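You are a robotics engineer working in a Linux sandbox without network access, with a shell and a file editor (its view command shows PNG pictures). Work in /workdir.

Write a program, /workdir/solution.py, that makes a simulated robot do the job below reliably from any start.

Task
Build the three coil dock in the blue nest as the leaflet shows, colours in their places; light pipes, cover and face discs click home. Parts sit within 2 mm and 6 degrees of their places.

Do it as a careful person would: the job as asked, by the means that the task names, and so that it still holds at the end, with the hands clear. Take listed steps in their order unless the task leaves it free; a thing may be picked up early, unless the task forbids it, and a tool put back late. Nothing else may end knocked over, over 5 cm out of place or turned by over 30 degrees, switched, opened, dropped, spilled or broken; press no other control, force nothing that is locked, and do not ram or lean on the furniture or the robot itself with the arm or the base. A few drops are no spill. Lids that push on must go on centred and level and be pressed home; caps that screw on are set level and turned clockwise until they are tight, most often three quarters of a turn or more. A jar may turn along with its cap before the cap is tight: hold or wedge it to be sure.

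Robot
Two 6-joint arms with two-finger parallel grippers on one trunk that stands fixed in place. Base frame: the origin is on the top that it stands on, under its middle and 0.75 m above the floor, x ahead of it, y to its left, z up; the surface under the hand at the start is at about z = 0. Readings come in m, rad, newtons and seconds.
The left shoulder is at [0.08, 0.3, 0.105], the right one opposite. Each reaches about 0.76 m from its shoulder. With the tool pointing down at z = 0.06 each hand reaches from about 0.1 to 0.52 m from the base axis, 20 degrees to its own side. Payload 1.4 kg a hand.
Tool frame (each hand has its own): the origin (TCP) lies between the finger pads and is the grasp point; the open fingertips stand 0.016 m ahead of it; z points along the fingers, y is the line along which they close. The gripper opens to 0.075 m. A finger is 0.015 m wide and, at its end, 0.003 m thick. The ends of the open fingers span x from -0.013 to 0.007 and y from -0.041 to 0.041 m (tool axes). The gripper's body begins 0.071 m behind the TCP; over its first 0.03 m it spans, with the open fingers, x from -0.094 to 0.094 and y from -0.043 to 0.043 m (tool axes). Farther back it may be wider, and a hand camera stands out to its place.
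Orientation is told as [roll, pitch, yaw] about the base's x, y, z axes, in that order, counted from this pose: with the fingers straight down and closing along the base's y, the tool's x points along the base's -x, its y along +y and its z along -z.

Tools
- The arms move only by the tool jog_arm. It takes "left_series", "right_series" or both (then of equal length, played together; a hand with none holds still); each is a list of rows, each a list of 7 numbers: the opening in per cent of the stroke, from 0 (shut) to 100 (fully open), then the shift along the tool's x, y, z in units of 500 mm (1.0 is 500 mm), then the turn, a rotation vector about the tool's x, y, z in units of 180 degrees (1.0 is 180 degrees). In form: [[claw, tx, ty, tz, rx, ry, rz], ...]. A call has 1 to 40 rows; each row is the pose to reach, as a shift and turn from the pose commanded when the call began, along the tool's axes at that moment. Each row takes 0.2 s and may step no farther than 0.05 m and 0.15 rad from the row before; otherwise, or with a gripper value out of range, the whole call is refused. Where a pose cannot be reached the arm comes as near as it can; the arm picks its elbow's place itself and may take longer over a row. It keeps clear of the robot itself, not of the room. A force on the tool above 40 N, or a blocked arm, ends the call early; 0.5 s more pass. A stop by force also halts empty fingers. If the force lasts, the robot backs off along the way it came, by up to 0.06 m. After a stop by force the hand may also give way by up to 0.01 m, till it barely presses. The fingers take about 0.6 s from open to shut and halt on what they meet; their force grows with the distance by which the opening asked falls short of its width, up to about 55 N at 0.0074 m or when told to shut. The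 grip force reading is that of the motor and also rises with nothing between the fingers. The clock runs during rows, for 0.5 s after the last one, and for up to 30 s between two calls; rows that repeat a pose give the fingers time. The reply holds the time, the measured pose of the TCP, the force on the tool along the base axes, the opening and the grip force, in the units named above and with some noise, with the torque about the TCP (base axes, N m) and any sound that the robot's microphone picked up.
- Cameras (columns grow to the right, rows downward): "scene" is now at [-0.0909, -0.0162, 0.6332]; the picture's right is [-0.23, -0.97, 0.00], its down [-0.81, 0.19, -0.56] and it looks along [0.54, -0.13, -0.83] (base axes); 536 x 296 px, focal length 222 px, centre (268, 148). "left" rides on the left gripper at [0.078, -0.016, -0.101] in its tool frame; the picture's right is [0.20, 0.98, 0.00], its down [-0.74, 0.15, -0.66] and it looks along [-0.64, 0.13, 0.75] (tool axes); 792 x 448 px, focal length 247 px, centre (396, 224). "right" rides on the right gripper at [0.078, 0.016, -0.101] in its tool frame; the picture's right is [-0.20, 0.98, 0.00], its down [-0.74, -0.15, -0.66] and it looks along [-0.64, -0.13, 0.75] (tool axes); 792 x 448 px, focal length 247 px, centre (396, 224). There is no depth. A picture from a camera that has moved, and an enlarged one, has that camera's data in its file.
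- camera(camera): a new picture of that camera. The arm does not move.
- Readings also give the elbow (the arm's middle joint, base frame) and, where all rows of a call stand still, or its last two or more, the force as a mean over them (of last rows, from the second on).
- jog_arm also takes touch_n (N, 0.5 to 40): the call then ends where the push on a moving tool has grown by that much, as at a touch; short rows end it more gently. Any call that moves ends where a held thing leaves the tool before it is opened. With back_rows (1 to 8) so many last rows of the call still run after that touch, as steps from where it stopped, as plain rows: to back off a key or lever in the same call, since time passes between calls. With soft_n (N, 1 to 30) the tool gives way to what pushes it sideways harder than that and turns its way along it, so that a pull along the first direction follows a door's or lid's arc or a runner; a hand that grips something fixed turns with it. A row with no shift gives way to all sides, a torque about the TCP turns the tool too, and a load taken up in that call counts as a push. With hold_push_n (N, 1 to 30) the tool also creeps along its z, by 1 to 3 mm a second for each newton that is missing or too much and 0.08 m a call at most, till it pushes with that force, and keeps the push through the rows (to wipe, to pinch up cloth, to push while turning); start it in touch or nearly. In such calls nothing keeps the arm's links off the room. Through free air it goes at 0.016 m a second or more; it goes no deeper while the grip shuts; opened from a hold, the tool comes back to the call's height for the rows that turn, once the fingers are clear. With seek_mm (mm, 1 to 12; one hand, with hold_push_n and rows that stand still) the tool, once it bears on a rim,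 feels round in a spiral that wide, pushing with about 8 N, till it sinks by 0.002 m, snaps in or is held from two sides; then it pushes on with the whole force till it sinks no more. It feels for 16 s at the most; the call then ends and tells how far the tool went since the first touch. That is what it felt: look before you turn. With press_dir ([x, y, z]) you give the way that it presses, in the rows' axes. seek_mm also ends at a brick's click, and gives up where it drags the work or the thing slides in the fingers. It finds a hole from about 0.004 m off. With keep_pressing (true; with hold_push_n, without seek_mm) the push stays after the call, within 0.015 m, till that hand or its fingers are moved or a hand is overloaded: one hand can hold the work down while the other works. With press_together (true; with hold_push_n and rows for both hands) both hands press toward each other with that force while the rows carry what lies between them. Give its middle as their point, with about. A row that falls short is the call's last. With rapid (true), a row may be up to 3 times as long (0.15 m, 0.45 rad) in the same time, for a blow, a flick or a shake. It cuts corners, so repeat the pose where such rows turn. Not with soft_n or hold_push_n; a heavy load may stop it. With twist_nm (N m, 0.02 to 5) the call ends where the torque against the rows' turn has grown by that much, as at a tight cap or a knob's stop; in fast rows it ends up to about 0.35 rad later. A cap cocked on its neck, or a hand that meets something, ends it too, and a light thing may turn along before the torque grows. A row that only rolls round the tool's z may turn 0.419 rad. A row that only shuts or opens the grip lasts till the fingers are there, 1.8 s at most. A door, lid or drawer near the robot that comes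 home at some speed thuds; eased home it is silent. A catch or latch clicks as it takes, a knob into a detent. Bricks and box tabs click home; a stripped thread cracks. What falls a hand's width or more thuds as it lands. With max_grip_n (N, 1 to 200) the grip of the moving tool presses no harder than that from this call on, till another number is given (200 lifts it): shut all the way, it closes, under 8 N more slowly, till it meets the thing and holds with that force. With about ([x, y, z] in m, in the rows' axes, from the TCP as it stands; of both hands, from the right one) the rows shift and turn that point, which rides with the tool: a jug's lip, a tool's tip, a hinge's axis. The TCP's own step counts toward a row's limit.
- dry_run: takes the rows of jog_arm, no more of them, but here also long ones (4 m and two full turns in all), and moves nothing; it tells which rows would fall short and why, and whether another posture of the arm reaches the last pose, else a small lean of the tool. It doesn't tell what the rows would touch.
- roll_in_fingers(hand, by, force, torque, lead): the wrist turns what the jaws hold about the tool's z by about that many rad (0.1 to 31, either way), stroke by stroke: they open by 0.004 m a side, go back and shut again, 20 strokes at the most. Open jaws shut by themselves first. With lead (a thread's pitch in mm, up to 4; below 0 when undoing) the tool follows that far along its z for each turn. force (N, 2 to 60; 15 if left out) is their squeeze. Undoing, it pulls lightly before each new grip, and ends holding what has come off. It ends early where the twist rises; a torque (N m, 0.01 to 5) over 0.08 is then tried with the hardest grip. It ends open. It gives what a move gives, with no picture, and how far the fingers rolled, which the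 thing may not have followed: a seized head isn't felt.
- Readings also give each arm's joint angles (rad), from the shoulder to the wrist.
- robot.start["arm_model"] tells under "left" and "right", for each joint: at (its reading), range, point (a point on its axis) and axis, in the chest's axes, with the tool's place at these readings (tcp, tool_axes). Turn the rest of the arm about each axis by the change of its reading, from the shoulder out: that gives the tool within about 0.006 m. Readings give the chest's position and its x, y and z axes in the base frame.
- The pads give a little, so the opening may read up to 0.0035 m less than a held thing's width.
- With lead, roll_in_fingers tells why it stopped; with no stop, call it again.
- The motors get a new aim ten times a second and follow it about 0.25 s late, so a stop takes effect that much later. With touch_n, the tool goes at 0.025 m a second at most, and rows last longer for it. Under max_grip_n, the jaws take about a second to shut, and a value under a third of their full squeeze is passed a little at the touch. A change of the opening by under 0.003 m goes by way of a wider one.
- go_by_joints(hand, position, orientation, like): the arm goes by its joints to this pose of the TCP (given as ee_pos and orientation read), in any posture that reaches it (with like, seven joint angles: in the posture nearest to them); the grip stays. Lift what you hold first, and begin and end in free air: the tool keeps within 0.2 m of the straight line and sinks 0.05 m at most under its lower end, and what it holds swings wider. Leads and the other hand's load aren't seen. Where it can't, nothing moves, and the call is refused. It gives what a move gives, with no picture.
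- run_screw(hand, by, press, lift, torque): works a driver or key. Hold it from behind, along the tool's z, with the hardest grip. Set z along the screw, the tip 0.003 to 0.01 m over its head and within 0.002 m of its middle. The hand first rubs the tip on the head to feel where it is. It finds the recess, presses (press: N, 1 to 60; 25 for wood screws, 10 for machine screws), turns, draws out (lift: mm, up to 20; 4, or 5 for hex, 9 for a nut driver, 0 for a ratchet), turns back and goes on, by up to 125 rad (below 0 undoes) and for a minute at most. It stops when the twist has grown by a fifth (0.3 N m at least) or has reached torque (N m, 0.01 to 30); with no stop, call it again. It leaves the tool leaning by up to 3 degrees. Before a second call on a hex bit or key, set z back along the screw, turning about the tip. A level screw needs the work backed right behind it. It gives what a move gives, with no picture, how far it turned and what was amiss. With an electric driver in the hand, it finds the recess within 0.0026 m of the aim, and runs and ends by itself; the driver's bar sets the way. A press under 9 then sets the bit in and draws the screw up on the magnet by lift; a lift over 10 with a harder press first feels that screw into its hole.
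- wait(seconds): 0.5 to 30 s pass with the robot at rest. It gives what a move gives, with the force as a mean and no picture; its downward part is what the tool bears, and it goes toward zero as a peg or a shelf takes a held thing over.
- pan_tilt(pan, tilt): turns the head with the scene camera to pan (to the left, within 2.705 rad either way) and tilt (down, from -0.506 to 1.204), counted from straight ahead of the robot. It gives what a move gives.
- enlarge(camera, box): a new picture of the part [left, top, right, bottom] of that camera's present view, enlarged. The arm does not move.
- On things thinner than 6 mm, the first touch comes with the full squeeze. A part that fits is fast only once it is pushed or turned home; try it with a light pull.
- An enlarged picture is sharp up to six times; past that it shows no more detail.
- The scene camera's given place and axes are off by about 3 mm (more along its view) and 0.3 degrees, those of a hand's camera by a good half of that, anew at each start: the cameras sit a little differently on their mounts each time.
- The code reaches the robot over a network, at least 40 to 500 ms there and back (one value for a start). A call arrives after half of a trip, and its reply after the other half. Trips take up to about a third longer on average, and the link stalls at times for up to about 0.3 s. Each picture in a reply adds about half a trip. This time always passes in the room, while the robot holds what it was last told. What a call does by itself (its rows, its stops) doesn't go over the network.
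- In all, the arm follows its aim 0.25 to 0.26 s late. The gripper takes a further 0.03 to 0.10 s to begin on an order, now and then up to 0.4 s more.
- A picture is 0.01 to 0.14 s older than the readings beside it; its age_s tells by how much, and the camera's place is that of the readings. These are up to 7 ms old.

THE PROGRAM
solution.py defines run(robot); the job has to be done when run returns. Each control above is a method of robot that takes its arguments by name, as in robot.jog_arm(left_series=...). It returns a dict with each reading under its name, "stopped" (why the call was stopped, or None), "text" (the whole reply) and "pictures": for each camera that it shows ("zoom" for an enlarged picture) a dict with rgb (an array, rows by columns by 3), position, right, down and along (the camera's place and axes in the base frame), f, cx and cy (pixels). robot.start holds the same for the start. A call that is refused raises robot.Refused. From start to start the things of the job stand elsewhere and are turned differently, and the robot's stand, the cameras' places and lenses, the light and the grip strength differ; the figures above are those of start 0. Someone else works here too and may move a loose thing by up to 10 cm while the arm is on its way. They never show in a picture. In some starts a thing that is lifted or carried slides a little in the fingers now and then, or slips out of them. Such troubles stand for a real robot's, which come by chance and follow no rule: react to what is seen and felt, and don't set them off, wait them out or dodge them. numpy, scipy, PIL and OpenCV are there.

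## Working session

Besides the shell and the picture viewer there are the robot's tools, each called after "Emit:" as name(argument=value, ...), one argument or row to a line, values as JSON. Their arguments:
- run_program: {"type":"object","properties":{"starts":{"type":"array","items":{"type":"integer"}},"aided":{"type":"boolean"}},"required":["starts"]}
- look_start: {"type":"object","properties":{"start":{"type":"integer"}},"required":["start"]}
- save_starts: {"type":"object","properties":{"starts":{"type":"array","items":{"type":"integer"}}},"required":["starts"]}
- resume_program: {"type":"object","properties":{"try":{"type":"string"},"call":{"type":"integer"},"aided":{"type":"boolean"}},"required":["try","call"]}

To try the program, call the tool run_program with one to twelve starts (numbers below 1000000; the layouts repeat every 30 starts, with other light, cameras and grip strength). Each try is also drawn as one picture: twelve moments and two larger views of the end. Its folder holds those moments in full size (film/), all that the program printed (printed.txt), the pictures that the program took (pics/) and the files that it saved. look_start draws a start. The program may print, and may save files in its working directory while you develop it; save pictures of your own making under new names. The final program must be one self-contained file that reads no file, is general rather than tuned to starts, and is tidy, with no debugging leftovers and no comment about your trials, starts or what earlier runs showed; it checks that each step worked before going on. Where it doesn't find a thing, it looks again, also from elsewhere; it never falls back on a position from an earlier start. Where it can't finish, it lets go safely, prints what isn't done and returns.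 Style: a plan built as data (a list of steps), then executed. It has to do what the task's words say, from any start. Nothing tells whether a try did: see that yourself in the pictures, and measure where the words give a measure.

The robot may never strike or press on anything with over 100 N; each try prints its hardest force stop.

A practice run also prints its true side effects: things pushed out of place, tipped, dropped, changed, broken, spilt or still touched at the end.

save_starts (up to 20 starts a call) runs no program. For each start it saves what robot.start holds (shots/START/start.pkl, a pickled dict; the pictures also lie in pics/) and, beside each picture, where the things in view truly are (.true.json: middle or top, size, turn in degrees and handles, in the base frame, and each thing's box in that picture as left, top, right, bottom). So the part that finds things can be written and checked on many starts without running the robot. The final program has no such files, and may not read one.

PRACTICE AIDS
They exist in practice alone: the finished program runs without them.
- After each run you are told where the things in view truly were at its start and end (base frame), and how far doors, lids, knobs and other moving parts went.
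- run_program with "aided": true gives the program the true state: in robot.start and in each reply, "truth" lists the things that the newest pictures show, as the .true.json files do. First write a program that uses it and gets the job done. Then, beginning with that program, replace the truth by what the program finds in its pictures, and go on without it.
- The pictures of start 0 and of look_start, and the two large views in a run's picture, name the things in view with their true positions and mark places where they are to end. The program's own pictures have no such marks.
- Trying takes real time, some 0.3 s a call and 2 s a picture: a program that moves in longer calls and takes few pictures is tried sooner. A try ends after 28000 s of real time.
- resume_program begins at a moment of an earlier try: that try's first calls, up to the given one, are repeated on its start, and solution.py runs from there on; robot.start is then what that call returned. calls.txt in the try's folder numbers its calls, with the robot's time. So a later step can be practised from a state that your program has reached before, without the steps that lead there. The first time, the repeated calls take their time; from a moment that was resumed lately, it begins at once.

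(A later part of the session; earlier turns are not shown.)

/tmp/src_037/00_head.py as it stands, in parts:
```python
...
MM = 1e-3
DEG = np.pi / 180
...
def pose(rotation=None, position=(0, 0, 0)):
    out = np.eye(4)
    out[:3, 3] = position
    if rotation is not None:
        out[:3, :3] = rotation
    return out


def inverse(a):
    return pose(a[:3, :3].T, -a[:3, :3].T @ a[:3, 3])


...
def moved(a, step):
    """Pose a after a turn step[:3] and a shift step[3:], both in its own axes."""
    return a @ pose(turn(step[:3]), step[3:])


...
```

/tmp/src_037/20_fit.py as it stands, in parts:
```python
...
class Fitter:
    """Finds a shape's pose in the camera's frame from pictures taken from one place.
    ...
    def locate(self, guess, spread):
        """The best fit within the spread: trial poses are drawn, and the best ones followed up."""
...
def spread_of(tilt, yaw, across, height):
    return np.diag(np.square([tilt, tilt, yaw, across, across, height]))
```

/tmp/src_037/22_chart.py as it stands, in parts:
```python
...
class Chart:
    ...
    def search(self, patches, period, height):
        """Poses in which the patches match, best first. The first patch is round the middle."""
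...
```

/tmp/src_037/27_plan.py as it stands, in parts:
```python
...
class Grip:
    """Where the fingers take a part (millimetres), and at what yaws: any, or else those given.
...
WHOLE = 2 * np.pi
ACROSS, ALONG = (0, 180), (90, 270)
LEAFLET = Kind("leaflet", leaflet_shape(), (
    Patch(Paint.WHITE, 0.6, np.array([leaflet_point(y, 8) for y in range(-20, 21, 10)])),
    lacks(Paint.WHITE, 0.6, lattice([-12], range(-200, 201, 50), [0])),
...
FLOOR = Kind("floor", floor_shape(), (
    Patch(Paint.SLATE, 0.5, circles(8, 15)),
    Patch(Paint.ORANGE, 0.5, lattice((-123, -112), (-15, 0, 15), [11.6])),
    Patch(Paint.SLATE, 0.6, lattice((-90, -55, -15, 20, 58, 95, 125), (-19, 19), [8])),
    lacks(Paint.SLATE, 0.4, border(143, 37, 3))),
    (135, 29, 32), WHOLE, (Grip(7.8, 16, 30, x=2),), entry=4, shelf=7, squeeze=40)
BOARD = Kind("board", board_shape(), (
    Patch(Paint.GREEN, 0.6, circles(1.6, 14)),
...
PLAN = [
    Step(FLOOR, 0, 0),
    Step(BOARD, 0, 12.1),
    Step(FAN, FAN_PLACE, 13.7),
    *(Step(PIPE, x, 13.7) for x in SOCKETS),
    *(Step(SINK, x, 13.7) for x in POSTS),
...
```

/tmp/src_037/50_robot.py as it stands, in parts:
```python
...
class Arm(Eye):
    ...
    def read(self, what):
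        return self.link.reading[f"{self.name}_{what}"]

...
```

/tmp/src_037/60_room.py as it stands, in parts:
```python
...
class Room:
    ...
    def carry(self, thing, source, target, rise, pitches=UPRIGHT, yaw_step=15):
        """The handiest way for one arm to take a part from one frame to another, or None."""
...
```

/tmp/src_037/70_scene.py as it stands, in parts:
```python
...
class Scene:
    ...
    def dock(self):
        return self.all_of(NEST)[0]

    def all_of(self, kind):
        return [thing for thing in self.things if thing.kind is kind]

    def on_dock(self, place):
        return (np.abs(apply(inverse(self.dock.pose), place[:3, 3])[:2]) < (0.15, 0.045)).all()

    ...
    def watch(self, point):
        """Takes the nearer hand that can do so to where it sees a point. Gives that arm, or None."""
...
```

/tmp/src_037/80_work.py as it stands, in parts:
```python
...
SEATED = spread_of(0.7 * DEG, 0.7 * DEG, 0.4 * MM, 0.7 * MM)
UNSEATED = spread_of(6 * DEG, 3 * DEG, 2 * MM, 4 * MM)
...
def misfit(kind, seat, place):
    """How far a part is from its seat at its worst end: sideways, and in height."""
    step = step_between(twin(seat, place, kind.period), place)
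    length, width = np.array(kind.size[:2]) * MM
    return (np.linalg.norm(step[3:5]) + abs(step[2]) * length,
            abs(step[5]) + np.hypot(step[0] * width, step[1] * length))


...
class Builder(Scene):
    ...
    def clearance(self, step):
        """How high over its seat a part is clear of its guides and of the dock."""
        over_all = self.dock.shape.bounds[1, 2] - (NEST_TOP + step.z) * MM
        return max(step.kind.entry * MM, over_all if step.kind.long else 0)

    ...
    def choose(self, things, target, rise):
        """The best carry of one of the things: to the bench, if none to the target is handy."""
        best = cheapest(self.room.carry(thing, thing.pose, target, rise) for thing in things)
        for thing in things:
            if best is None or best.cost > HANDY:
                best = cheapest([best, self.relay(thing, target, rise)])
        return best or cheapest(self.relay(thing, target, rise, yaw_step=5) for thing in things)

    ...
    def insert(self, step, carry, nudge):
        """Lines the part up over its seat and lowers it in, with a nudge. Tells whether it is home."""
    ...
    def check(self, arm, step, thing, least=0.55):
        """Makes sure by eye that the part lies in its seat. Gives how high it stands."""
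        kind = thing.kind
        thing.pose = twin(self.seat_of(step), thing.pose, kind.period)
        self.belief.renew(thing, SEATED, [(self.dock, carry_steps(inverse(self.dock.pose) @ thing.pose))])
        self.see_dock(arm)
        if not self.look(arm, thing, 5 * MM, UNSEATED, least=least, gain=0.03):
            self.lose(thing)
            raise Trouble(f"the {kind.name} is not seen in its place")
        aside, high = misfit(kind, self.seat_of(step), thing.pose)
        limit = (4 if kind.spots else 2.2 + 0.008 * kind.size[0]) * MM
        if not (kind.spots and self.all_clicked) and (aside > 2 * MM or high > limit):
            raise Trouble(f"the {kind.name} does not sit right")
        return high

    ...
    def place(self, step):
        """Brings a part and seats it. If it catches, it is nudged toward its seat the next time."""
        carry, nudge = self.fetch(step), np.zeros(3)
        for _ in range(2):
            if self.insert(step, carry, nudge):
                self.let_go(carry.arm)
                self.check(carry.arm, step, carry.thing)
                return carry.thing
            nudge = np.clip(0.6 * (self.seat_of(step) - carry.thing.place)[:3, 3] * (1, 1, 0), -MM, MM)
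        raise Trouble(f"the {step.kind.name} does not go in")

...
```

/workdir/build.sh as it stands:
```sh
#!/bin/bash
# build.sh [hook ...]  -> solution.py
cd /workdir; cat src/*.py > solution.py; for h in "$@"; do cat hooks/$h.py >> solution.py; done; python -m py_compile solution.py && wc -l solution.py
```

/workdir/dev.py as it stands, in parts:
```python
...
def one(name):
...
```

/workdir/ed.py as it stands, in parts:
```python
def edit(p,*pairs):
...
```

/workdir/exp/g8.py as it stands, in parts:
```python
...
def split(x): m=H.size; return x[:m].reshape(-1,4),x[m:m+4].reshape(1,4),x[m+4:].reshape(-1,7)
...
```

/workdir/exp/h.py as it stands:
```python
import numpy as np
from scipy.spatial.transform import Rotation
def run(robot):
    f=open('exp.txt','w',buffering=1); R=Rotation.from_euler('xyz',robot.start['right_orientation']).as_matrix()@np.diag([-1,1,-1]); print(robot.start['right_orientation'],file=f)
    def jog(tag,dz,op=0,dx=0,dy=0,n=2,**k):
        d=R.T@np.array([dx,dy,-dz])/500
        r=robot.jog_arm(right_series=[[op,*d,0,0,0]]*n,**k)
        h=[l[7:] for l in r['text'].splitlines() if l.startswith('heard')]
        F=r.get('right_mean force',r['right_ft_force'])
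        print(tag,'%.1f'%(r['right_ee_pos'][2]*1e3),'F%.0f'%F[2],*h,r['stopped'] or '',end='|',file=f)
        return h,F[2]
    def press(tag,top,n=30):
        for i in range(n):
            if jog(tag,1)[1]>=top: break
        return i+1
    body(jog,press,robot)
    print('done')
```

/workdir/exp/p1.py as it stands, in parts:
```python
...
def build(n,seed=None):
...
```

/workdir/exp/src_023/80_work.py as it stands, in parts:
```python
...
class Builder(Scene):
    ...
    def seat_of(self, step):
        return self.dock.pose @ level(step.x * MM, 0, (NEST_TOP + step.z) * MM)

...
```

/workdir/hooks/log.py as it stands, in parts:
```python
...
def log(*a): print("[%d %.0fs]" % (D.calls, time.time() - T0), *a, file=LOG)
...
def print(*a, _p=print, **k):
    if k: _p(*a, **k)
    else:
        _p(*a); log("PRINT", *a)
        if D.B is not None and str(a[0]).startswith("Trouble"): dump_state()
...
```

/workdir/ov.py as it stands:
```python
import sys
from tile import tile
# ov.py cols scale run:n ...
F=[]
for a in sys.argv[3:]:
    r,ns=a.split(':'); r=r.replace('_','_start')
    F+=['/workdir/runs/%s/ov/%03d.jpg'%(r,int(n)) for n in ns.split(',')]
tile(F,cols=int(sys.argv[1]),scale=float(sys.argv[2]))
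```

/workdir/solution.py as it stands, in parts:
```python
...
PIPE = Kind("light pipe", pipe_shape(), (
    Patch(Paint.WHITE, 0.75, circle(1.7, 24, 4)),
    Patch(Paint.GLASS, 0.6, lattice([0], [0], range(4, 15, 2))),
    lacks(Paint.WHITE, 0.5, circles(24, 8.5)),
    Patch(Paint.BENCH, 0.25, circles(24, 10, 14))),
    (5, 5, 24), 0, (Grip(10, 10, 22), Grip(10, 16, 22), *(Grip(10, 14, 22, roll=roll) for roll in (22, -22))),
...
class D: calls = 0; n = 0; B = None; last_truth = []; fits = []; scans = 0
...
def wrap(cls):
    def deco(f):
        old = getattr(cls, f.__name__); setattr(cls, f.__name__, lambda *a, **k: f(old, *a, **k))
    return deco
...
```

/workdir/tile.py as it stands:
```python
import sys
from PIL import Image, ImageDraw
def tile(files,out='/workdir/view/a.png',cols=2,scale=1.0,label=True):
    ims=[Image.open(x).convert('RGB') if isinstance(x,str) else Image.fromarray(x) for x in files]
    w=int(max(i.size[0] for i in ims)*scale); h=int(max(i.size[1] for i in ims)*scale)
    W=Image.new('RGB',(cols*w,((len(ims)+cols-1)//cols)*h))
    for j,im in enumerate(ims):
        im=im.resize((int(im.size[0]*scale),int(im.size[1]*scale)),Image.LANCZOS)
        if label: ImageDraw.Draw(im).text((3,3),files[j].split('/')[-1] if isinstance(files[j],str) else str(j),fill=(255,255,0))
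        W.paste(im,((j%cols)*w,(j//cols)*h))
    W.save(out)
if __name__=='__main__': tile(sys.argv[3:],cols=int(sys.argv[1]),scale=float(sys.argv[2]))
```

```bash
cd /workdir; python ov.py 2 0.8 037_258:30,44,45,68,73,86; grep -h -B3 "CHECK floor" runs/0{27,28,30,35,37}_*/log.txt | grep "nest" | sed -E 's/.*n=([0-9]+).*/\1/' | sort -n | tr '\n' ' '
```

```text
50 51 53 54 54 55 56 57 60 63 66 91 104 107 108 108 108 109 109 114 114 117 120 122 124 124 127 146 157 182 186 191 212 215 218 220 225 233 236 243 243 246 248 250 252 280 281 283 295 296 297 
```

View /workdir/view/a.png

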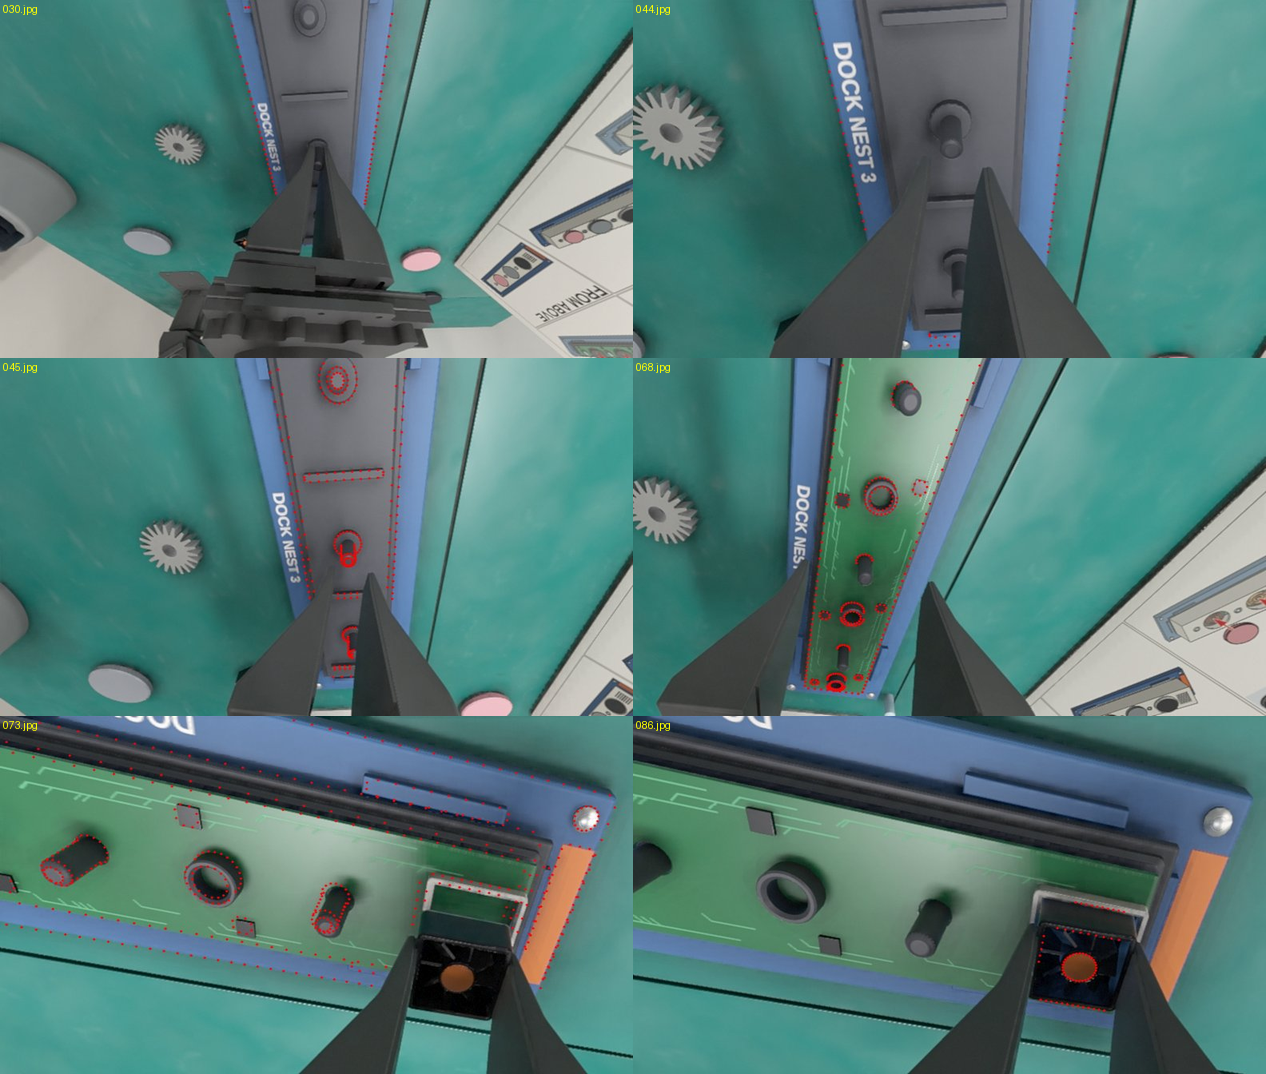

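```bash
cd /workdir; python - <<'E'
import glob,re
R=[]
for f in sorted(glob.glob('runs/0[23][0-9]_start*/log.txt')):
    if f<'runs/026': continue
    L=open(f).read().split('\n'); yaw=None; n=None; fl=0
    for l in L:
        m=re.search(r'TAKE floor .*cost ([\d.]+) pitch (-?\d+) yaw -?\d+ -> (-?\d+)',l)
        if m: yaw=int(m[3]); cost=m[1]; ns=[]
        m=re.search(r'(left|right) nest +OK.* n=(\d+)',l)
        if m and yaw is not None: ns.append(int(m[2]))
        if 'INSERT floor' in l:
            R.append((abs((yaw+90)%180-90),yaw,ns[-2],'F' if 'False' in l else '',f.split('/')[1].replace('start','')))
        if 'TAKE board' in l: break
print(' | '.join('%d(%d) n%d%s'%r[:4] for r in sorted(R)))
E
cat /tmp/p1.py; ls runs/0{27,28,30,35,37}_*/state*.pkl | wc -l
```

```text
0(180) n291 | 0(180) n295 | 15(-165) n208 | 15(-165) n232 | 15(-15) n256 | 15(-15) n299 | 29(-29) n249 | 29(-29) n267 | 29(-29) n277 | 30(-150) n169 | 30(-150) n170 | 30(-150) n171 | 30(-30) n229 | 30(-30) n234 | 30(-30) n250 | 30(-30) n253 | 30(30) n170 | 30(30) n172 | 30(30) n174 | 30(30) n225 | 44(-136) n121 | 45(-135) n125 | 45(-45) n216 | 45(45) n124 | 45(45) n124 | 45(45) n125 | 45(45) n131 | 45(45) n131 | 45(45) n198 | 45(45) n208 | 45(45) n230 | 46(46) n204 | 59(59) n113 | 59(59) n117 | 60(-120) n105 | 60(-120) n107 | 60(-120) n108 | 60(-120) n108F | 60(-120) n109 | 60(-120) n115 | 60(-60) n138 | 60(-60) n143 | 60(60) n148 | 60(120) n98 | 60(120) n114 | 75(-105) n61 | 75(-105) n61F | 75(-105) n62 | 75(-105) n65 | 75(-105) n66 | 75(-105) n67 | 75(-105) n67 | 75(-75) n113 | 75(-75) n121 | 75(75) n67 | 75(75) n69 | 75(75) n125 | 75(75) n126 | 90(-90) n62 | 90(-90) n66 | 90(-90) n66 | 90(-90) n67 | 90(-90) n70
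exec(open('/workdir/dev.py').read())
import json
class R:
    class Refused(Exception): pass
def layout(n):
    T={}
    for f in glob.glob('/workdir/shots/%d/pics/*.true.json'%n):
        j=json.load(open(f)); 
        for t in (j['things'] if isinstance(j,dict) else j): T[(t['name'],*np.round(t['centre'][:2],2))]=t
    return list(T.values())
def build(n,seed=None):
    R.start=pickle.load(open('/workdir/shots/%d/start.pkl'%n,'rb')); B=Builder(R); L=layout(n); T=truth_things(L)
    if not any(k is NEST for k,_,_ in T): return None,L
    for k,w,_ in T: B.things.append(Thing(k,w))
    N=B.dock.pose[:3,3]; B.things.append(Thing(LEAFLET,level(N[0]+.22,N[1]+.02))); B.dock.shape=nest_shape()
    B.room.fence(np.array([-.06,N[1]-.6]),np.array([N[0]+.435,N[1]+.6]))
    X,Y=np.meshgrid(Chart.XS,Chart.YS,indexing='ij'); B.bare=(abs(Y-N[1])<.6)&~((abs(X-N[0]+.025)<.068)&(abs(Y-N[1]+.305)<.108))&~((abs(X-N[0])<.05)&(abs(Y-N[1]-.305)<.14))
    if seed is not None:
        rng=np.random.default_rng(seed)
        for a in B.arms: a.errors[0]+=JOINT_ERROR*rng.standard_normal(6)
    return B,L
if __name__=='__main__':
  for n in map(int,sys.argv[1:]):
    B,L=build(n)
    if B is None: print(n,'no nest',len(L)); continue
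    out=[]; t0=time.process_time()
    for step in PLAN:
        things=B.all_of(step.kind); target=above(B.seat_of(step),step.kind.drop*MM)
        if things:
            c=B.choose(things,target,B.clearance(step)+14*MM)
            th=c.thing if c else things[-1]
            if c is None or c.cost>(4 if B.on_dock(c.target) else 7): out.append('%s(%.2f,%.2f):'%(step.kind.name,*th.pose[:2,3])+('NONE' if c is None else '%s%.1f/g%d/%d'%('' if B.on_dock(c.target) else 'R',c.cost,step.kind.grips.index(c.grip),round(np.arcsin(-c.grasp[2,0])/DEG))))
            B.things.remove(th)
        else: out.append('-'+step.kind.name[:5])
        B.dock.shape.add(step.kind.shape,step.x,NEST_TOP+step.z)
    print(n,'%.0fs'%(time.process_time()-t0),*out,flush=True)
81
```

```bash
cd /workdir; python - <<'E'
import sys; sys.path.insert(0,'/workdir')
from ed import edit
edit('src/27_plan.py',
('''ACROSS, ALONG = (0, 180), (90, 270)
''','''ACROSS, ALONG = (0, 180), (90, 270)
ENDS_IN_SIGHT = tuple(yaw + off for yaw in ALONG for off in range(-45, 46, 15))
'''),
('''    (135, 29, 32), WHOLE, (Grip(7.8, 16, 30, x=2),), entry=4, shelf=7, squeeze=40)
''','''    (135, 29, 32), WHOLE, (Grip(7.8, 16, 30, 2, ENDS_IN_SIGHT), Grip(7.8, 16, 30, 2)),
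    entry=4, shelf=7, squeeze=40)
'''))
edit('src/80_work.py',
('''        limit = (4 if kind.spots else 2.2 + 0.008 * kind.size[0]) * MM
        if not (kind.spots and self.all_clicked) and (aside > 2 * MM or high > limit):
''','''        if not (kind.spots and self.all_clicked) and (
                aside > (1.5 if kind is FLOOR else 2) * MM or high > (4 if kind.spots else 2.4) * MM):
'''),
('''        """Brings a part and seats it. If it catches, it is nudged toward its seat the next time."""
''','''        """Brings a part and seats it. If it catches, it is nudged toward its seat the next time.

        The floor may ride on a ridge at an end of the nest, which shows only from farther off.
        """
'''),
('''                self.check(carry.arm, step, carry.thing)
                return carry.thing
''','''                onlooker = self.watch(self.dock.pose[:3, 3]) if step.kind is FLOOR else None
                self.check(onlooker or carry.arm, step, carry.thing)
                return carry.thing
'''))
E
cat > /tmp/p2.py <<'E'
src=open('/tmp/p1.py').read().split("if __name__")[0]; exec(src)
for n in range(30):
    B,L=build(n,seed=n)
    if B is None or not B.all_of(FLOOR): print(n,'-',end=' | '); continue
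    st=PLAN[0]; c=B.choose(B.all_of(FLOOR),B.seat_of(st),B.clearance(st)+.014)
    print(n,'NONE' if c is None else '%s%.1f/g%d/p%d/%s'%('' if B.on_dock(c.target) else 'R',c.cost,FLOOR.grips.index(c.grip),round(np.arcsin(-c.grasp[2,0])/DEG),c.arm.name[0]),end=' | ',flush=True)
E
python /tmp/p2.py
python - <<'E'
import glob,re,collections,numpy as np
S=collections.defaultdict(list); size={'floor':(135,29),'board':(130,24.5),'fan':(13,13),'heat sink':(17,17),'ferrite':(22,22),'blue coil':(21,21),'yellow coil':(18,18),'red coil':(14,14)}
for f in sorted(glob.glob('/workdir/runs/0[23][0-9]_start*/log.txt')):
    if f<'/workdir/runs/027': continue
    for m in re.finditer(r'CHECK (.*?) r\((.*?)\) t\((.*?)\)',open(f).read()):
        if m[1] in size:
            r=np.radians(np.float64(m[2].split())); t=np.float64(m[3].split()); L,W=size[m[1]]
            S[m[1]].append((np.hypot(*t[:2])+abs(r[2])*L, abs(t[2])+np.hypot(r[0]*W,r[1]*L)))
print()
for k,v in S.items(): v=np.sort(np.array(v),0); print(k,len(v),'aside',v[-5:,0].round(1),'high',v[-5:,1].round(1))
E
```

```text
0 - | 1 0.1/g0/p0/l | 2 1.4/g0/p-15/l | 3 0.2/g0/p0/l | 4 0.2/g0/p0/l | 5 - | 6 0.2/g0/p0/l | 7 0.3/g0/p0/l | 8 - | 9 0.1/g0/p0/l | 10 0.2/g0/p0/l | 11 0.3/g0/p0/l | 12 0.2/g0/p0/l | 13 - | 14 0.1/g0/p0/r | 15 0.1/g0/p0/l | 16 0.1/g0/p0/l | 17 0.2/g0/p0/r | 18 0.2/g0/p0/l | 19 0.1/g0/p0/l | 20 - | 21 0.2/g0/p0/l | 22 1.8/g0/p-15/l | 23 0.4/g0/p0/l | 24 0.1/g0/p0/l | 25 0.2/g0/p0/r | 26 0.1/g0/p0/l | 27 0.2/g0/p0/l | 28 0.1/g0/p0/l | 29 0.2/g0/p0/l | 
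floor 52 aside [0.8 0.8 0.9 2.2 2.6] high [1.3 1.4 1.8 3.2 4.2]
board 50 aside [0.9 1.  1.  1.2 1.5] high [1.3 1.4 1.4 1.5 3. ]
fan 48 aside [0.6 0.6 0.7 0.8 0.8] high [0.7 0.7 0.7 0.8 1. ]
heat sink 139 aside [0.5 0.5 0.5 0.6 0.6] high [0.6 0.7 0.7 0.7 0.8]
ferrite 134 aside [0.7 0.7 0.7 0.7 0.8] high [1.1 1.1 1.2 1.2 1.2]
blue coil 44 aside [0.4 0.4 0.5 0.5 0.6] high [0.6 0.7 0.7 0.7 0.8]
yellow coil 45 aside [0.4 0.4 0.4 0.6 1.9] high [0.4 0.5 0.5 2.  8. ]
red coil 45 aside [0.3 0.4 0.4 0.4 0.5] high [0.6 0.6 0.7 0.7 0.7]
```

```bash
cd /workdir; cat > hooks/floortest.py <<'E'

OFF = {"258": (0, 2.8), "245": (0, -2.8), "247": (2.4, 0), "257": (0, -2.6), "251": (0, 2.5)}[os.getcwd().split("start")[-1]]
@wrap(Builder)
def insert(old, self, step, c, nudge):
    if step.kind is FLOOR and not getattr(D, "spoilt", False):
        D.spoilt = True; old(self, step, c, np.r_[OFF, 0] * MM); return True
    return old(self, step, c, nudge)
@wrap(Builder)
def fit(old, self, step):
    if step.kind is PIPE: raise SystemError("enough")
    return old(self, step)
E
./build.sh log floortest
```

```text
2504 solution.py
```

Emit:
run_program(
  starts=[258,245,247,257,251],
)

```text
start 258: the program ran to its end; ended at 280 s after 147 calls; force stops 0; side effects: none; picture: runs/038_start258/film.png
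truly, at the start (base frame, m): dock floor middle [0.237, 0.392, 0.03], turned 101.0 degrees; green circuit board middle [0.335, 0.355, 0.018], turned -90.0 degrees; small fan middle [0.204, -0.109, 0.007], turned -63.0 degrees; finned heat sink middle [0.186, 0.029, 0.005], turned 145.0 degrees; ferrite disc middle [0.236, -0.205, 0.016], turned -93.0 degrees; blue rimmed coil middle [0.313, -0.28, 0.017], turned -90.0 degrees; finned heat sink middle [0.491, -0.459, 0.005], turned -72.0 degrees; ferrite disc middle [0.237, -0.28, 0.016], turned -90.0 degrees; yellow rimmed coil middle [0.313, -0.355, 0.017], turned -90.0 degrees; finned heat sink middle [0.382, -0.416, 0.005], turned 146.0 degrees; ferrite disc middle [0.237, -0.355, 0.016], turned -90.0 degrees; red rimmed coil middle [0.313, -0.205, 0.017], turned -90.0 degrees; light pipe middle [0.358, -0.13, 0.012], turned -6.0 degrees; light pipe middle [0.411, 0.266, 0.012], turned -99.0 degrees; white dock cover middle [0.559, 0.389, 0.017], turned 18.0 degrees; black face disc middle [0.495, -0.332, 0.005], turned -22.0 degrees
truly, at the end (base frame, m): dock floor middle [0.3, 0.03, 0.026], turned -90.0 degrees; green circuit board middle [0.3, 0.031, 0.026], turned -90.0 degrees; small fan middle [0.3, 0.145, 0.03], turned -90.0 degrees; finned heat sink middle [0.186, 0.029, 0.005], turned 145.0 degrees; ferrite disc middle [0.236, -0.205, 0.016], turned -93.0 degrees; blue rimmed coil middle [0.313, -0.28, 0.017], turned -90.0 degrees; finned heat sink middle [0.491, -0.459, 0.005], turned -72.0 degrees; ferrite disc middle [0.237, -0.28, 0.016], turned -90.0 degrees; yellow rimmed coil middle [0.313, -0.355, 0.017], turned -90.0 degrees; finned heat sink middle [0.382, -0.416, 0.005], turned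 146.0 degrees; ferrite disc middle [0.237, -0.355, 0.016], turned -90.0 degrees; red rimmed coil middle [0.313, -0.205, 0.017], turned -90.0 degrees; light pipe middle [0.358, -0.13, 0.012], turned -6.0 degrees; light pipe middle [0.411, 0.266, 0.012], turned -99.0 degrees; light pipe middle [0.176, -0.237, 0.012], turned -53.0 degrees; white dock cover middle [0.559, 0.389, 0.017], turned 18.0 degrees
Trouble: the floor does not sit right.
CRASH

start 245: the program ran to its end; ended at 266 s after 125 calls; force stops 0; side effects: none; picture: runs/038_start245/film.png
truly, at the start (base frame, m): dock floor middle [0.268, 0.015, 0.029], turned -77.0 degrees; green circuit board middle [0.335, 0.305, 0.018], turned -90.0 degrees; small fan middle [0.583, -0.339, 0.007], turned -19.0 degrees; finned heat sink middle [0.449, -0.143, 0.005], turned 4.0 degrees; ferrite disc middle [0.237, -0.255, 0.016], turned -90.0 degrees; blue rimmed coil middle [0.313, -0.33, 0.017], turned -90.0 degrees; finned heat sink middle [0.159, -0.474, 0.005], turned 110.0 degrees; ferrite disc middle [0.237, -0.33, 0.016], turned -90.0 degrees; yellow rimmed coil middle [0.313, -0.405, 0.017], turned -90.0 degrees; finned heat sink middle [0.377, -0.517, 0.005], turned -119.0 degrees; red rimmed coil middle [0.313, -0.255, 0.017], turned -90.0 degrees; light pipe middle [0.397, 0.049, 0.012], turned -31.0 degrees; light pipe middle [0.424, 0.107, 0.012], turned -158.0 degrees; white dock cover middle [0.468, 0.319, 0.017], turned -95.0 degrees; black face disc middle [0.131, -0.231, 0.005], turned -93.0 degrees; grey face disc middle [0.466, -0.309, 0.005], turned 11.0 degrees
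truly, at the end (base frame, m): dock floor middle [0.3, -0.02, 0.026], turned -90.0 degrees; green circuit board middle [0.299, -0.02, 0.026], turned -90.0 degrees; small fan middle [0.299, 0.094, 0.03], turned 90.0 degrees; finned heat sink middle [0.449, -0.143, 0.005], turned 4.0 degrees; finned heat sink middle [0.159, -0.474, 0.005], turned 110.0 degrees; yellow rimmed coil middle [0.313, -0.405, 0.017], turned -90.0 degrees; finned heat sink middle [0.377, -0.517, 0.005], turned -119.0 degrees; ferrite disc middle [0.237, -0.405, 0.016], turned -90.0 degrees; light pipe middle [0.397, 0.049, 0.012], turned -31.0 degrees; light pipe middle [0.424, 0.107, 0.012], turned -158.0 degrees; white dock cover middle [0.468, 0.319, 0.017], turned -95.0 degrees; black face disc middle [0.131, -0.231, 0.005], turned -93.0 degrees; pink face disc middle [0.45, -0.503, 0.005], turned -120.0 degrees; dock leaflet middle [0.627, 0.041, 0.133], turned -90.0 degrees
CRASH

start 247: the program ran to its end; ended at 309 s after 132 calls; force stops 0; side effects: none; picture: runs/038_start247/film.png
truly, at the start (base frame, m): dock floor middle [0.22, 0.379, 0.027], turned 97.0 degrees; green circuit board middle [0.333, 0.554, 0.018], turned -89.0 degrees; small fan middle [0.157, -0.22, 0.007], turned 27.0 degrees; finned heat sink middle [0.539, -0.028, 0.005], turned -88.0 degrees; ferrite disc middle [0.237, -0.005, 0.016], turned -90.0 degrees; blue rimmed coil middle [0.313, -0.08, 0.017], turned -90.0 degrees; finned heat sink middle [0.451, 0.328, 0.005], turned 111.0 degrees; ferrite disc middle [0.237, -0.08, 0.016], turned -90.0 degrees; yellow rimmed coil middle [0.313, -0.155, 0.017], turned -90.0 degrees; finned heat sink middle [0.414, -0.088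, 0.005], turned 134.0 degrees; ferrite disc middle [0.237, -0.155, 0.016], turned -90.0 degrees; red rimmed coil middle [0.313, -0.005, 0.017], turned -90.0 degrees; light pipe middle [0.441, 0.205, 0.012], turned 24.0 degrees; light pipe middle [0.443, 0.088, 0.012], turned -176.0 degrees; white dock cover middle [0.447, 0.554, 0.017], turned 97.0 degrees; black face disc middle [0.287, -0.293, 0.005], turned -13.0 degrees
truly, at the end (base frame, m): dock floor middle [0.3, 0.23, 0.026], turned -90.0 degrees; green circuit board middle [0.3, 0.23, 0.026], turned -90.0 degrees; small fan middle [0.3, 0.344, 0.03], turned 0.0 degrees; finned heat sink middle [0.539, -0.028, 0.005], turned -88.0 degrees; ferrite disc middle [0.237, -0.005, 0.016], turned -90.0 degrees; blue rimmed coil middle [0.313, -0.08, 0.017], turned -90.0 degrees; finned heat sink middle [0.451, 0.328, 0.005], turned 111.0 degrees; ferrite disc middle [0.237, -0.08, 0.016], turned -90.0 degrees; yellow rimmed coil middle [0.313, -0.155, 0.017], turned -90.0 degrees; finned heat sink middle [0.414, -0.088, 0.005], turned 134.0 degrees; ferrite disc middle [0.237, -0.155, 0.016], turned -90.0 degrees; red rimmed coil middle [0.313, -0.005, 0.017], turned -90.0 degrees; light pipe middle [0.213, 0.22, 0.012], turned 139.0 degrees; light pipe middle [0.441, 0.205, 0.012], turned 24.0 degrees; white dock cover middle [0.447, 0.554, 0.017], turned 97.0 degrees; black face disc middle [0.287, -0.293, 0.005], turned -13.0 degrees
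CRASH

start 257: the program ran to its end; ended at 249 s after 131 calls; force stops 0; side effects: none; picture: runs/038_start257/film.png
truly, at the start (base frame, m): dock floor middle [0.17, 0.03, 0.023], turned 125.0 degrees; green circuit board middle [0.335, 0.155, 0.018], turned -90.0 degrees; small fan middle [0.402, -0.205, 0.007], turned 180.0 degrees; finned heat sink middle [0.151, -0.181, 0.005], turned 131.0 degrees; ferrite disc middle [0.237, -0.405, 0.016], turned -90.0 degrees; blue rimmed coil middle [0.313, -0.48, 0.017], turned -90.0 degrees; finned heat sink middle [0.202, -0.31, 0.005], turned 23.0 degrees; ferrite disc middle [0.237, -0.48, 0.016], turned -90.0 degrees; yellow rimmed coil middle [0.313, -0.555, 0.017], turned -90.0 degrees; finned heat sink middle [0.446, -0.705, 0.005], turned 174.0 degrees; ferrite disc middle [0.237, -0.555, 0.016], turned -90.0 degrees; red rimmed coil middle [0.313, -0.405, 0.017], turned -90.0 degrees; light pipe middle [0.467, -0.222, 0.012], turned -130.0 degrees; light pipe middle [0.426, -0.304, 0.012], turned -160.0 degrees; white dock cover middle [0.545, 0.191, 0.017], turned 26.0 degrees; black face disc middle [0.105, -0.53, 0.005], turned -148.0 degrees
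truly, at the end (base frame, m): dock floor middle [0.3, -0.17, 0.026], turned -90.0 degrees; green circuit board middle [0.3, -0.17, 0.026], turned -90.0 degrees; small fan middle [0.301, -0.055, 0.03], turned -90.0 degrees; finned heat sink middle [0.151, -0.181, 0.005], turned 131.0 degrees; ferrite disc middle [0.237, -0.405, 0.016], turned -90.0 degrees; blue rimmed coil middle [0.313, -0.48, 0.017], turned -90.0 degrees; finned heat sink middle [0.202, -0.31, 0.005], turned 23.0 degrees; ferrite disc middle [0.237, -0.48, 0.016], turned -90.0 degrees; yellow rimmed coil middle [0.313, -0.555, 0.017], turned -90.0 degrees; finned heat sink middle [0.446, -0.705, 0.005], turned 174.0 degrees; ferrite disc middle [0.237, -0.555, 0.016], turned -90.0 degrees; red rimmed coil middle [0.313, -0.405, 0.017], turned -90.0 degrees; light pipe middle [0.467, -0.222, 0.012], turned -130.0 degrees; light pipe middle [0.215, -0.154, 0.012], turned 2.0 degrees; white dock cover middle [0.545, 0.191, 0.017], turned 26.0 degrees; black face disc middle [0.105, -0.53, 0.005], turned -148.0 degrees
CRASH

start 251: the program ran to its end; ended at 264 s after 126 calls; force stops 0; side effects: none; picture: runs/038_start251/film.png
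truly, at the start (base frame, m): dock floor middle [0.188, 0.158, 0.024], turned 109.0 degrees; green circuit board middle [0.325, 0.256, 0.018], turned -86.0 degrees; small fan middle [0.199, -0.61, 0.007], turned -57.0 degrees; finned heat sink middle [0.573, -0.341, 0.005], turned -70.0 degrees; ferrite disc middle [0.237, -0.305, 0.016], turned -90.0 degrees; blue rimmed coil middle [0.313, -0.38, 0.017], turned -90.0 degrees; finned heat sink middle [0.38, -0.523, 0.005], turned -172.0 degrees; ferrite disc middle [0.237, -0.38, 0.016], turned -90.0 degrees; yellow rimmed coil middle [0.313, -0.455, 0.017], turned -90.0 degrees; finned heat sink middle [0.317, -0.517, 0.005], turned 140.0 degrees; ferrite disc middle [0.237, -0.455, 0.016], turned -90.0 degrees; red rimmed coil middle [0.313, -0.305, 0.017], turned -90.0 degrees; light pipe middle [0.399, -0.244, 0.012], turned -44.0 degrees; light pipe middle [0.377, -0.145, 0.012], turned 62.0 degrees; light pipe middle [0.458, -0.084, 0.012], turned -180.0 degrees; white dock cover middle [0.565, 0.313, 0.017], turned -115.0 degrees
truly, at the end (base frame, m): dock floor middle [0.3, -0.07, 0.026], turned -90.0 degrees; green circuit board middle [0.299, -0.07, 0.026], turned -90.0 degrees; small fan middle [0.3, 0.044, 0.03], turned -90.0 degrees; finned heat sink middle [0.573, -0.341, 0.005], turned -70.0 degrees; blue rimmed coil middle [0.313, -0.38, 0.017], turned -90.0 degrees; finned heat sink middle [0.38, -0.523, 0.005], turned -172.0 degrees; ferrite disc middle [0.237, -0.38, 0.016], turned -90.0 degrees; yellow rimmed coil middle [0.313, -0.455, 0.017], turned -90.0 degrees; finned heat sink middle [0.317, -0.517, 0.005], turned 140.0 degrees; ferrite disc middle [0.237, -0.455, 0.016], turned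 -90.0 degrees; red rimmed coil middle [0.313, -0.305, 0.017], turned -90.0 degrees; light pipe middle [0.399, -0.244, 0.012], turned -44.0 degrees; light pipe middle [0.377, -0.145, 0.012], turned 62.0 degrees; light pipe middle [0.458, -0.084, 0.012], turned -180.0 degrees; white dock cover middle [0.565, 0.313, 0.017], turned -115.0 degrees; black face disc middle [0.523, -0.525, 0.005], turned 137.0 degrees
CRASH
```

```bash
cd /workdir; for s in 258 245 247 257 251; do echo == $s; grep -B3 "CHECK floor" runs/038_start$s/log.txt | grep -v "^--\|move" | sed -E 's/^\[([0-9]+) [0-9]+s\] */\1 /; s/ cpu.*//; s/  +/ /g'; grep "INSERT floor" runs/038_start$s/log.txt | cut -d']' -f2-; done
```

```text
== 258
64 see#42 left nest OK 0.86 n=257 r(-0.3 -0.2 0.0) t(1.6 0.7 -0.2)
65 see#43 left floor OK 0.56 0.84 n=475 r(1.1 1.8 0.2) t(-6.0 0.6 0.5)
65 CHECK floor r(1.1 1.8 0.2) t(-5.9 0.8 0.3)
68 see#44 left nest OK 0.88 n=235 r(-0.3 0.1 -0.1) t(0.2 -0.5 -0.8)
69 see#45 left floor OK 0.55 0.82 n=469 r(2.1 1.3 0.4) t(-6.0 0.3 1.2)
69 CHECK floor r(2.1 1.3 0.4) t(-5.8 0.5 1.0)
93 see#58 left nest OK 0.86 n=258 r(0.0 -0.0 0.1) t(0.3 1.1 -0.4)
94 see#59 left floor OK 0.89 0.85 n=456 r(0.4 0.1 0.0) t(0.4 0.7 0.3)
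94 CHECK floor r(0.4 0.1 0.0) t(0.2 0.4 0.6)
 INSERT floor False [0.  2.8] clicks 0/0 r(-0.2 0.1 0.0) t(-3.6 -0.6 0.9)
 INSERT floor True  clicks 0/0 r(0.3 -0.1 -0.0) t(0.7 0.7 0.2)
== 245
62 see#34 right nest OK 0.90 n=285 r(0.3 0.2 0.0) t(-0.7 1.1 1.4)
63 see#35 right floor OK 0.92 0.89 n=474 r(0.6 -0.1 -0.1) t(0.2 0.3 0.7)
63 CHECK floor r(0.5 -0.1 -0.1) t(0.1 0.3 0.6)
 INSERT floor False [ 0.  -2.8] clicks 0/0 r(0.3 0.3 -0.1) t(0.7 0.4 1.5)
== 247
59 see#38 left nest OK 0.89 n=302 r(0.0 0.0 0.2) t(-0.3 0.4 0.0)
60 see#39 left floor OK 0.90 0.88 n=480 r(0.2 -0.1 -0.0) t(0.0 0.5 0.4)
60 CHECK floor r(0.1 -0.1 -0.0) t(0.0 0.4 0.5)
 INSERT floor True [2.4 0. ] clicks 0/0 r(-0.2 0.2 -0.1) t(0.2 0.7 0.0)
== 257
68 see#40 right nest OK 0.91 n=307 r(-0.3 0.0 0.1) t(0.0 -0.7 0.1)
69 see#41 right floor OK 0.92 0.92 n=502 r(-0.2 -0.1 -0.1) t(0.4 0.1 0.8)
69 CHECK floor r(-0.2 -0.1 -0.1) t(0.3 0.2 0.4)
 INSERT floor True [ 0.  -2.6] clicks 0/0 r(0.1 0.4 0.2) t(0.4 0.2 0.2)
== 251
69 see#43 right nest OK 0.88 n=231 r(-0.0 0.2 -0.1) t(0.5 0.4 -0.1)
70 see#44 right floor OK 0.88 0.82 n=430 r(0.7 -0.1 -0.1) t(-0.3 -0.2 0.6)
70 CHECK floor r(0.6 -0.1 -0.0) t(-0.2 -0.1 0.4)
 INSERT floor True [0.  2.5] clicks 0/0 r(0.3 -0.4 0.1) t(-0.4 -0.3 -0.4)
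```

```bash
cd /workdir; sed -n 60,100p dev.py | cut -c1-220; cat src/40_belief.py | sed -n 1,72p
```

```text
def save(im,name='a'): cv2.imwrite('/workdir/view/%s.png'%name,np.clip(im,0,255).astype('uint8')[...,::-1])
KINDS = {"dock floor": FLOOR, "green circuit board": BOARD, "small fan": FAN, "light pipe": PIPE, "finned heat sink": SINK, "ferrite disc": FERRITE, "blue rimmed coil": COILS[0], "yellow rimmed coil": COILS[1], "red rimm
def truth_things(T):
    out=[]
    for t in T:
        k=KINDS.get(t['name'])
        if k: out.append((k,level(*t["centre"][:2], t["centre"][2] - .016 if k is FLOOR else t["foot_top_z"][0], t["yaw"] * DEG),t['tilt']))
    f=[w[:3,3] for k,w,_ in out if k is FERRITE]
    if len(f)==3: out.append((NEST,level(f[0][0]+.063,max(p[1] for p in f)+.235,0,-90*DEG),0))
    return out
def surveys():
    for f in sorted(glob.glob('/workdir/runs/*/survey.pkl')): yield f.split('/')[-2],pickle.load(open(f,'rb'))
def sightings(pattern='011*',kind=None):
    for f in sorted(glob.glob('/workdir/runs/%s/ov/*.pkl'%pattern)):
        d=pickle.load(open(f,'rb'))
        if kind and not d['kind'].endswith(kind): continue
        d['name']=f.split('/')[-3].replace('_start','_')+':'+f[-7:-4]; d['pictures']=[unraw(p) for p in d['pics']]; B=[]
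        for b in d['blinds']:
            s=Shape()
            if isinstance(b[0],np.ndarray): s=Balls(b[0])
            else: s.solids=[Hull(h,[]) for h in b[0]]+[Drum(x[:2],*x[2:]) for x in b[1]] if len(b)==3 else [Hull(x[0],[Drum(*h) for h in x[1]]) if len(x)==2 else Drum(*x) for x in b[0]]
            B.append((s,b[-1]))
        d['blinds']=B; yield d
def state(name,call):
    kinds={k.name:k for k in [NEST,LEAFLET]+[s.kind for s in PLAN]}
    class U(pickle.Unpickler):
        def persistent_load(self,p): return None if p[0]=='robot' else kinds[p[1]] if p[0]=='kind' else kinds[p[1]].shape if p[0]=='shape' else globals()[p[1]]
    return U(open('/workdir/runs/%s/state%d.pkl'%(name.replace('_','_start'),call),'rb')).load()
def one(name):
    run,n=name.split(':'); f='/workdir/runs/%s/ov/%03d.pkl'%(run.replace('_','_start'),int(n))
    d=pickle.load(open(f,'rb')); d['name']=name; d['pictures']=[unraw(p) for p in d['pics']]; B=[]
    for b in d['blinds']:
        s=Shape()
        if isinstance(b[0],np.ndarray): s=Balls(b[0])
        else: s.solids=[Hull(x[0],[Drum(*h) for h in x[1]]) if len(x)==2 else Drum(*x) for x in b[0]]
        B.append((s,b[-1]))
    d['blinds']=B; return d
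import re
def before(pattern,mark,what,back=1):
    "names of the sightings of `what` that come `back` sightings before each log line matching mark"
    for f in sorted(glob.glob('/workdir/runs/%s/log.txt'%pattern)):


# ---------------------------------------------------------------- what is known, and how well

class Belief:
    """A Kalman filter over the errors of the arms, of the head and of the things' poses.

    Terms are (item, matrix) pairs: the sum of each item's error times its matrix.
    """

    def __init__(self):
        self.slots, self.spread = {}, np.zeros((0, 0))

    def matrix(self, terms, rows=6):
        out = np.zeros((rows, len(self.spread)))
        for item, matrix in terms:
            out[:, self.slots[item]] += matrix
        return out

    def spread_of(self, terms):
        matrix = self.matrix(terms)
        return matrix @ self.spread @ matrix.T

    def renew(self, item, spread, terms=()):
        """From now on the item's error is the terms, and a fresh error of that spread."""
        if item not in self.slots:
            self.slots[item] = slice(len(self.spread), len(self.spread) + len(spread))
            self.spread = np.pad(self.spread, (0, len(spread)))
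        slot, matrix = self.slots[item], self.matrix(terms, len(spread))
        shared = matrix @ self.spread
        self.spread[slot], self.spread[:, slot] = shared, shared.T
        self.spread[slot, slot] = shared @ matrix.T + spread

    def forget(self, item):
        gone = np.arange(len(self.spread))[self.slots.pop(item)]
        self.spread = np.delete(np.delete(self.spread, gone, 0), gone, 1)
        for other, slot in self.slots.items():
            if slot.start > gone[0]:
                self.slots[other] = slice(slot.start - len(gone), slot.stop - len(gone))

    def loosen(self, item, spread):
        self.renew(item, spread, [(item, np.eye(len(spread)))])

    def learn(self, terms, spread, fit):
        """Takes in a fit of what the terms stand for, made with that spread as its prior."""
        gain = np.linalg.solve(spread, self.matrix(terms) @ self.spread).T
        left = np.linalg.inv(np.linalg.inv(spread) + fit.information)
        self.spread -= gain @ (spread - left) @ gain.T
        self.spread = (self.spread + self.spread.T) / 2
        step = gain @ fit.step
        for item, slot in self.slots.items():
            item.correct(step[slot])


class Thing:
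    """Something on the bench. While an arm holds it, its pose is in that tool's frame."""

    def __init__(self, kind, where):
        self.kind, self.shape, self.pose, self.holder = kind, kind.shape, where, None

    @property
    def place(self):
        return self.holder.tool @ self.pose if self.holder else self.pose

    def correct(self, step):
        self.pose = moved(self.pose, step)


def twin(where, near, period):
    """The pose that looks like where, given the period, and is turned most like near."""
    off = yaw_of(inverse(where) @ near)
    return where @ level(0, 0, 0, off - wrapped(off, period) if period else off)
```

```bash
cd /workdir; cat > /tmp/f1.py <<'E'
exec(open('/workdir/dev.py').read())
for name in ('038_258:59','038_245:35','038_247:39','038_257:41','038_251:44'):
    d=one(name); F=Fitter(d['pictures'],FLOOR.shape,d['blinds']); out=[]
    for ride in ([0,.85*DEG,0,-2*MM,0,2*MM],[0,-.85*DEG,0,2*MM,0,2*MM],[3.8*DEG,0,0,0,1.5*MM,2*MM],[1.9*DEG,.4*DEG,.6*DEG,0,.5*MM,1.5*MM]):
        g=d['pose']@inverse(moved(np.eye(4),np.array(ride)))
        # spread stored is the narrow one when the narrow fit was kept
        sp=d['spread']; own=SEATED; f=F.locate(g,sp); w=F.locate(g,sp+UNSEATED); tag='n'
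        if w.support>max(f.support+.03,.72): f,sp,own,tag=w,sp+UNSEATED,SEATED+UNSEATED,'w'
        st=own@np.linalg.solve(sp,f.step); a,h=misfit(FLOOR,np.eye(4),moved(np.eye(4),st))
        out.append('%s %.2f a%.1f h%.1f'%(tag,f.support,a/MM,h/MM))
    print(name,' | '.join(out))
E
python /tmp/f1.py
```

```text
038_258:59 n 0.89 a1.3 h2.5 | n 0.85 a1.2 h0.9 | n 0.84 a0.7 h2.8 | n 0.88 a1.8 h2.1
038_245:35 n 0.86 a1.9 h1.5 | n 0.91 a1.3 h2.1 | n 0.89 a0.8 h2.4 | n 0.92 a1.4 h1.9
038_247:39 n 0.90 a1.5 h2.9 | n 0.87 a1.7 h1.1 | n 0.88 a0.8 h1.8 | n 0.89 a1.6 h1.7
038_257:41 n 0.92 a1.7 h3.5 | n 0.89 a1.6 h0.9 | n 0.90 a0.7 h1.8 | n 0.91 a1.4 h1.7
038_251:44 n 0.83 a1.6 h1.3 | n 0.87 a1.1 h2.3 | n 0.82 a0.8 h2.1 | n 0.87 a1.5 h2.0
```

```bash
cd /workdir; cat > /tmp/f1.py <<'E'
exec(open('/workdir/dev.py').read())
for own in (spread_of(2*DEG,.7*DEG,1.5*MM,1.5*MM),SEATED+UNSEATED):
  print()
  for name in ('038_258:59','038_245:35','038_247:39','038_257:41','038_251:44'):
    d=one(name); F=Fitter(d['pictures'],FLOOR.shape,d['blinds']); out=[]
    for ride in ([0]*6,[0,.85*DEG,0,-2*MM,0,2*MM],[0,-.85*DEG,0,2*MM,0,2*MM],[3.8*DEG,0,0,0,1.5*MM,2*MM],[-3.8*DEG,0,0,0,-1.5*MM,2*MM],[1.9*DEG,.4*DEG,.6*DEG,0,.5*MM,1.5*MM]):
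        g=d['guess']@inverse(moved(np.eye(4),np.array(ride)))
        sp=d['spread']-SEATED+own; f=F.locate(g,sp)
        st=own@np.linalg.solve(sp,f.step); a,h=misfit(FLOOR,np.eye(4),moved(np.eye(4),st))
        out.append('%.2f a%.1f h%.1f'%(f.support,a/MM,h/MM))
    print(name,' | '.join(out))
E
python /tmp/f1.py
```

```text
038_258:59 0.89 a1.0 h1.0 | 0.88 a2.2 h4.6 | 0.86 a2.9 h1.5 | 0.89 a2.7 h4.3 | 0.84 a0.2 h2.4 | 0.89 a3.0 h3.5
038_245:35 0.92 a0.9 h1.1 | 0.92 a2.3 h4.2 | 0.89 a3.3 h3.9 | 0.90 a2.6 h4.5 | 0.89 a2.3 h2.7 | 0.92 a1.5 h3.2
038_247:39 0.89 a0.7 h0.6 | 0.89 a2.1 h3.8 | 0.88 a2.4 h1.9 | 0.87 a2.2 h3.2 | 0.88 a0.7 h3.1 | 0.90 a2.4 h2.8
038_257:41 0.92 a0.7 h0.9 | 0.92 a1.9 h4.0 | 0.92 a2.6 h4.3 | 0.92 a2.0 h4.0 | 0.92 a1.3 h3.9 | 0.92 a1.9 h2.9
038_251:44 0.88 a0.5 h1.0 | 0.88 a2.5 h4.1 | 0.88 a1.6 h4.0 | 0.88 a1.6 h4.5 | 0.78 a2.4 h1.0 | 0.88 a1.7 h3.2

038_258:59 0.85 a1.6 h3.5 | 0.81 a2.8 h4.2 | 0.81 a3.0 h2.2 | 0.86 a3.4 h4.5 | 0.81 a0.9 h1.7 | 0.81 a3.7 h4.1
038_245:35 0.88 a1.6 h1.5 | 0.88 a3.1 h4.9 | 0.89 a3.6 h4.5 | 0.89 a2.9 h5.4 | 0.87 a2.4 h2.7 | 0.92 a1.6 h3.7
038_247:39 0.88 a1.2 h2.0 | 0.84 a2.8 h4.5 | 0.90 a2.2 h4.4 | 0.89 a2.1 h4.5 | 0.85 a0.6 h3.0 | 0.87 a3.2 h3.6
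038_257:41 0.92 a0.7 h1.1 | 0.83 a2.1 h5.3 | 0.82 a2.3 h1.4 | 0.92 a1.9 h4.7 | 0.81 a0.7 h4.0 | 0.92 a1.8 h3.4
038_251:44 0.81 a1.5 h1.6 | 0.79 a3.7 h2.9 | 0.78 a3.1 h3.4 | 0.80 a2.5 h4.9 | 0.78 a2.5 h0.9 | 0.79 a0.6 h3.1
```

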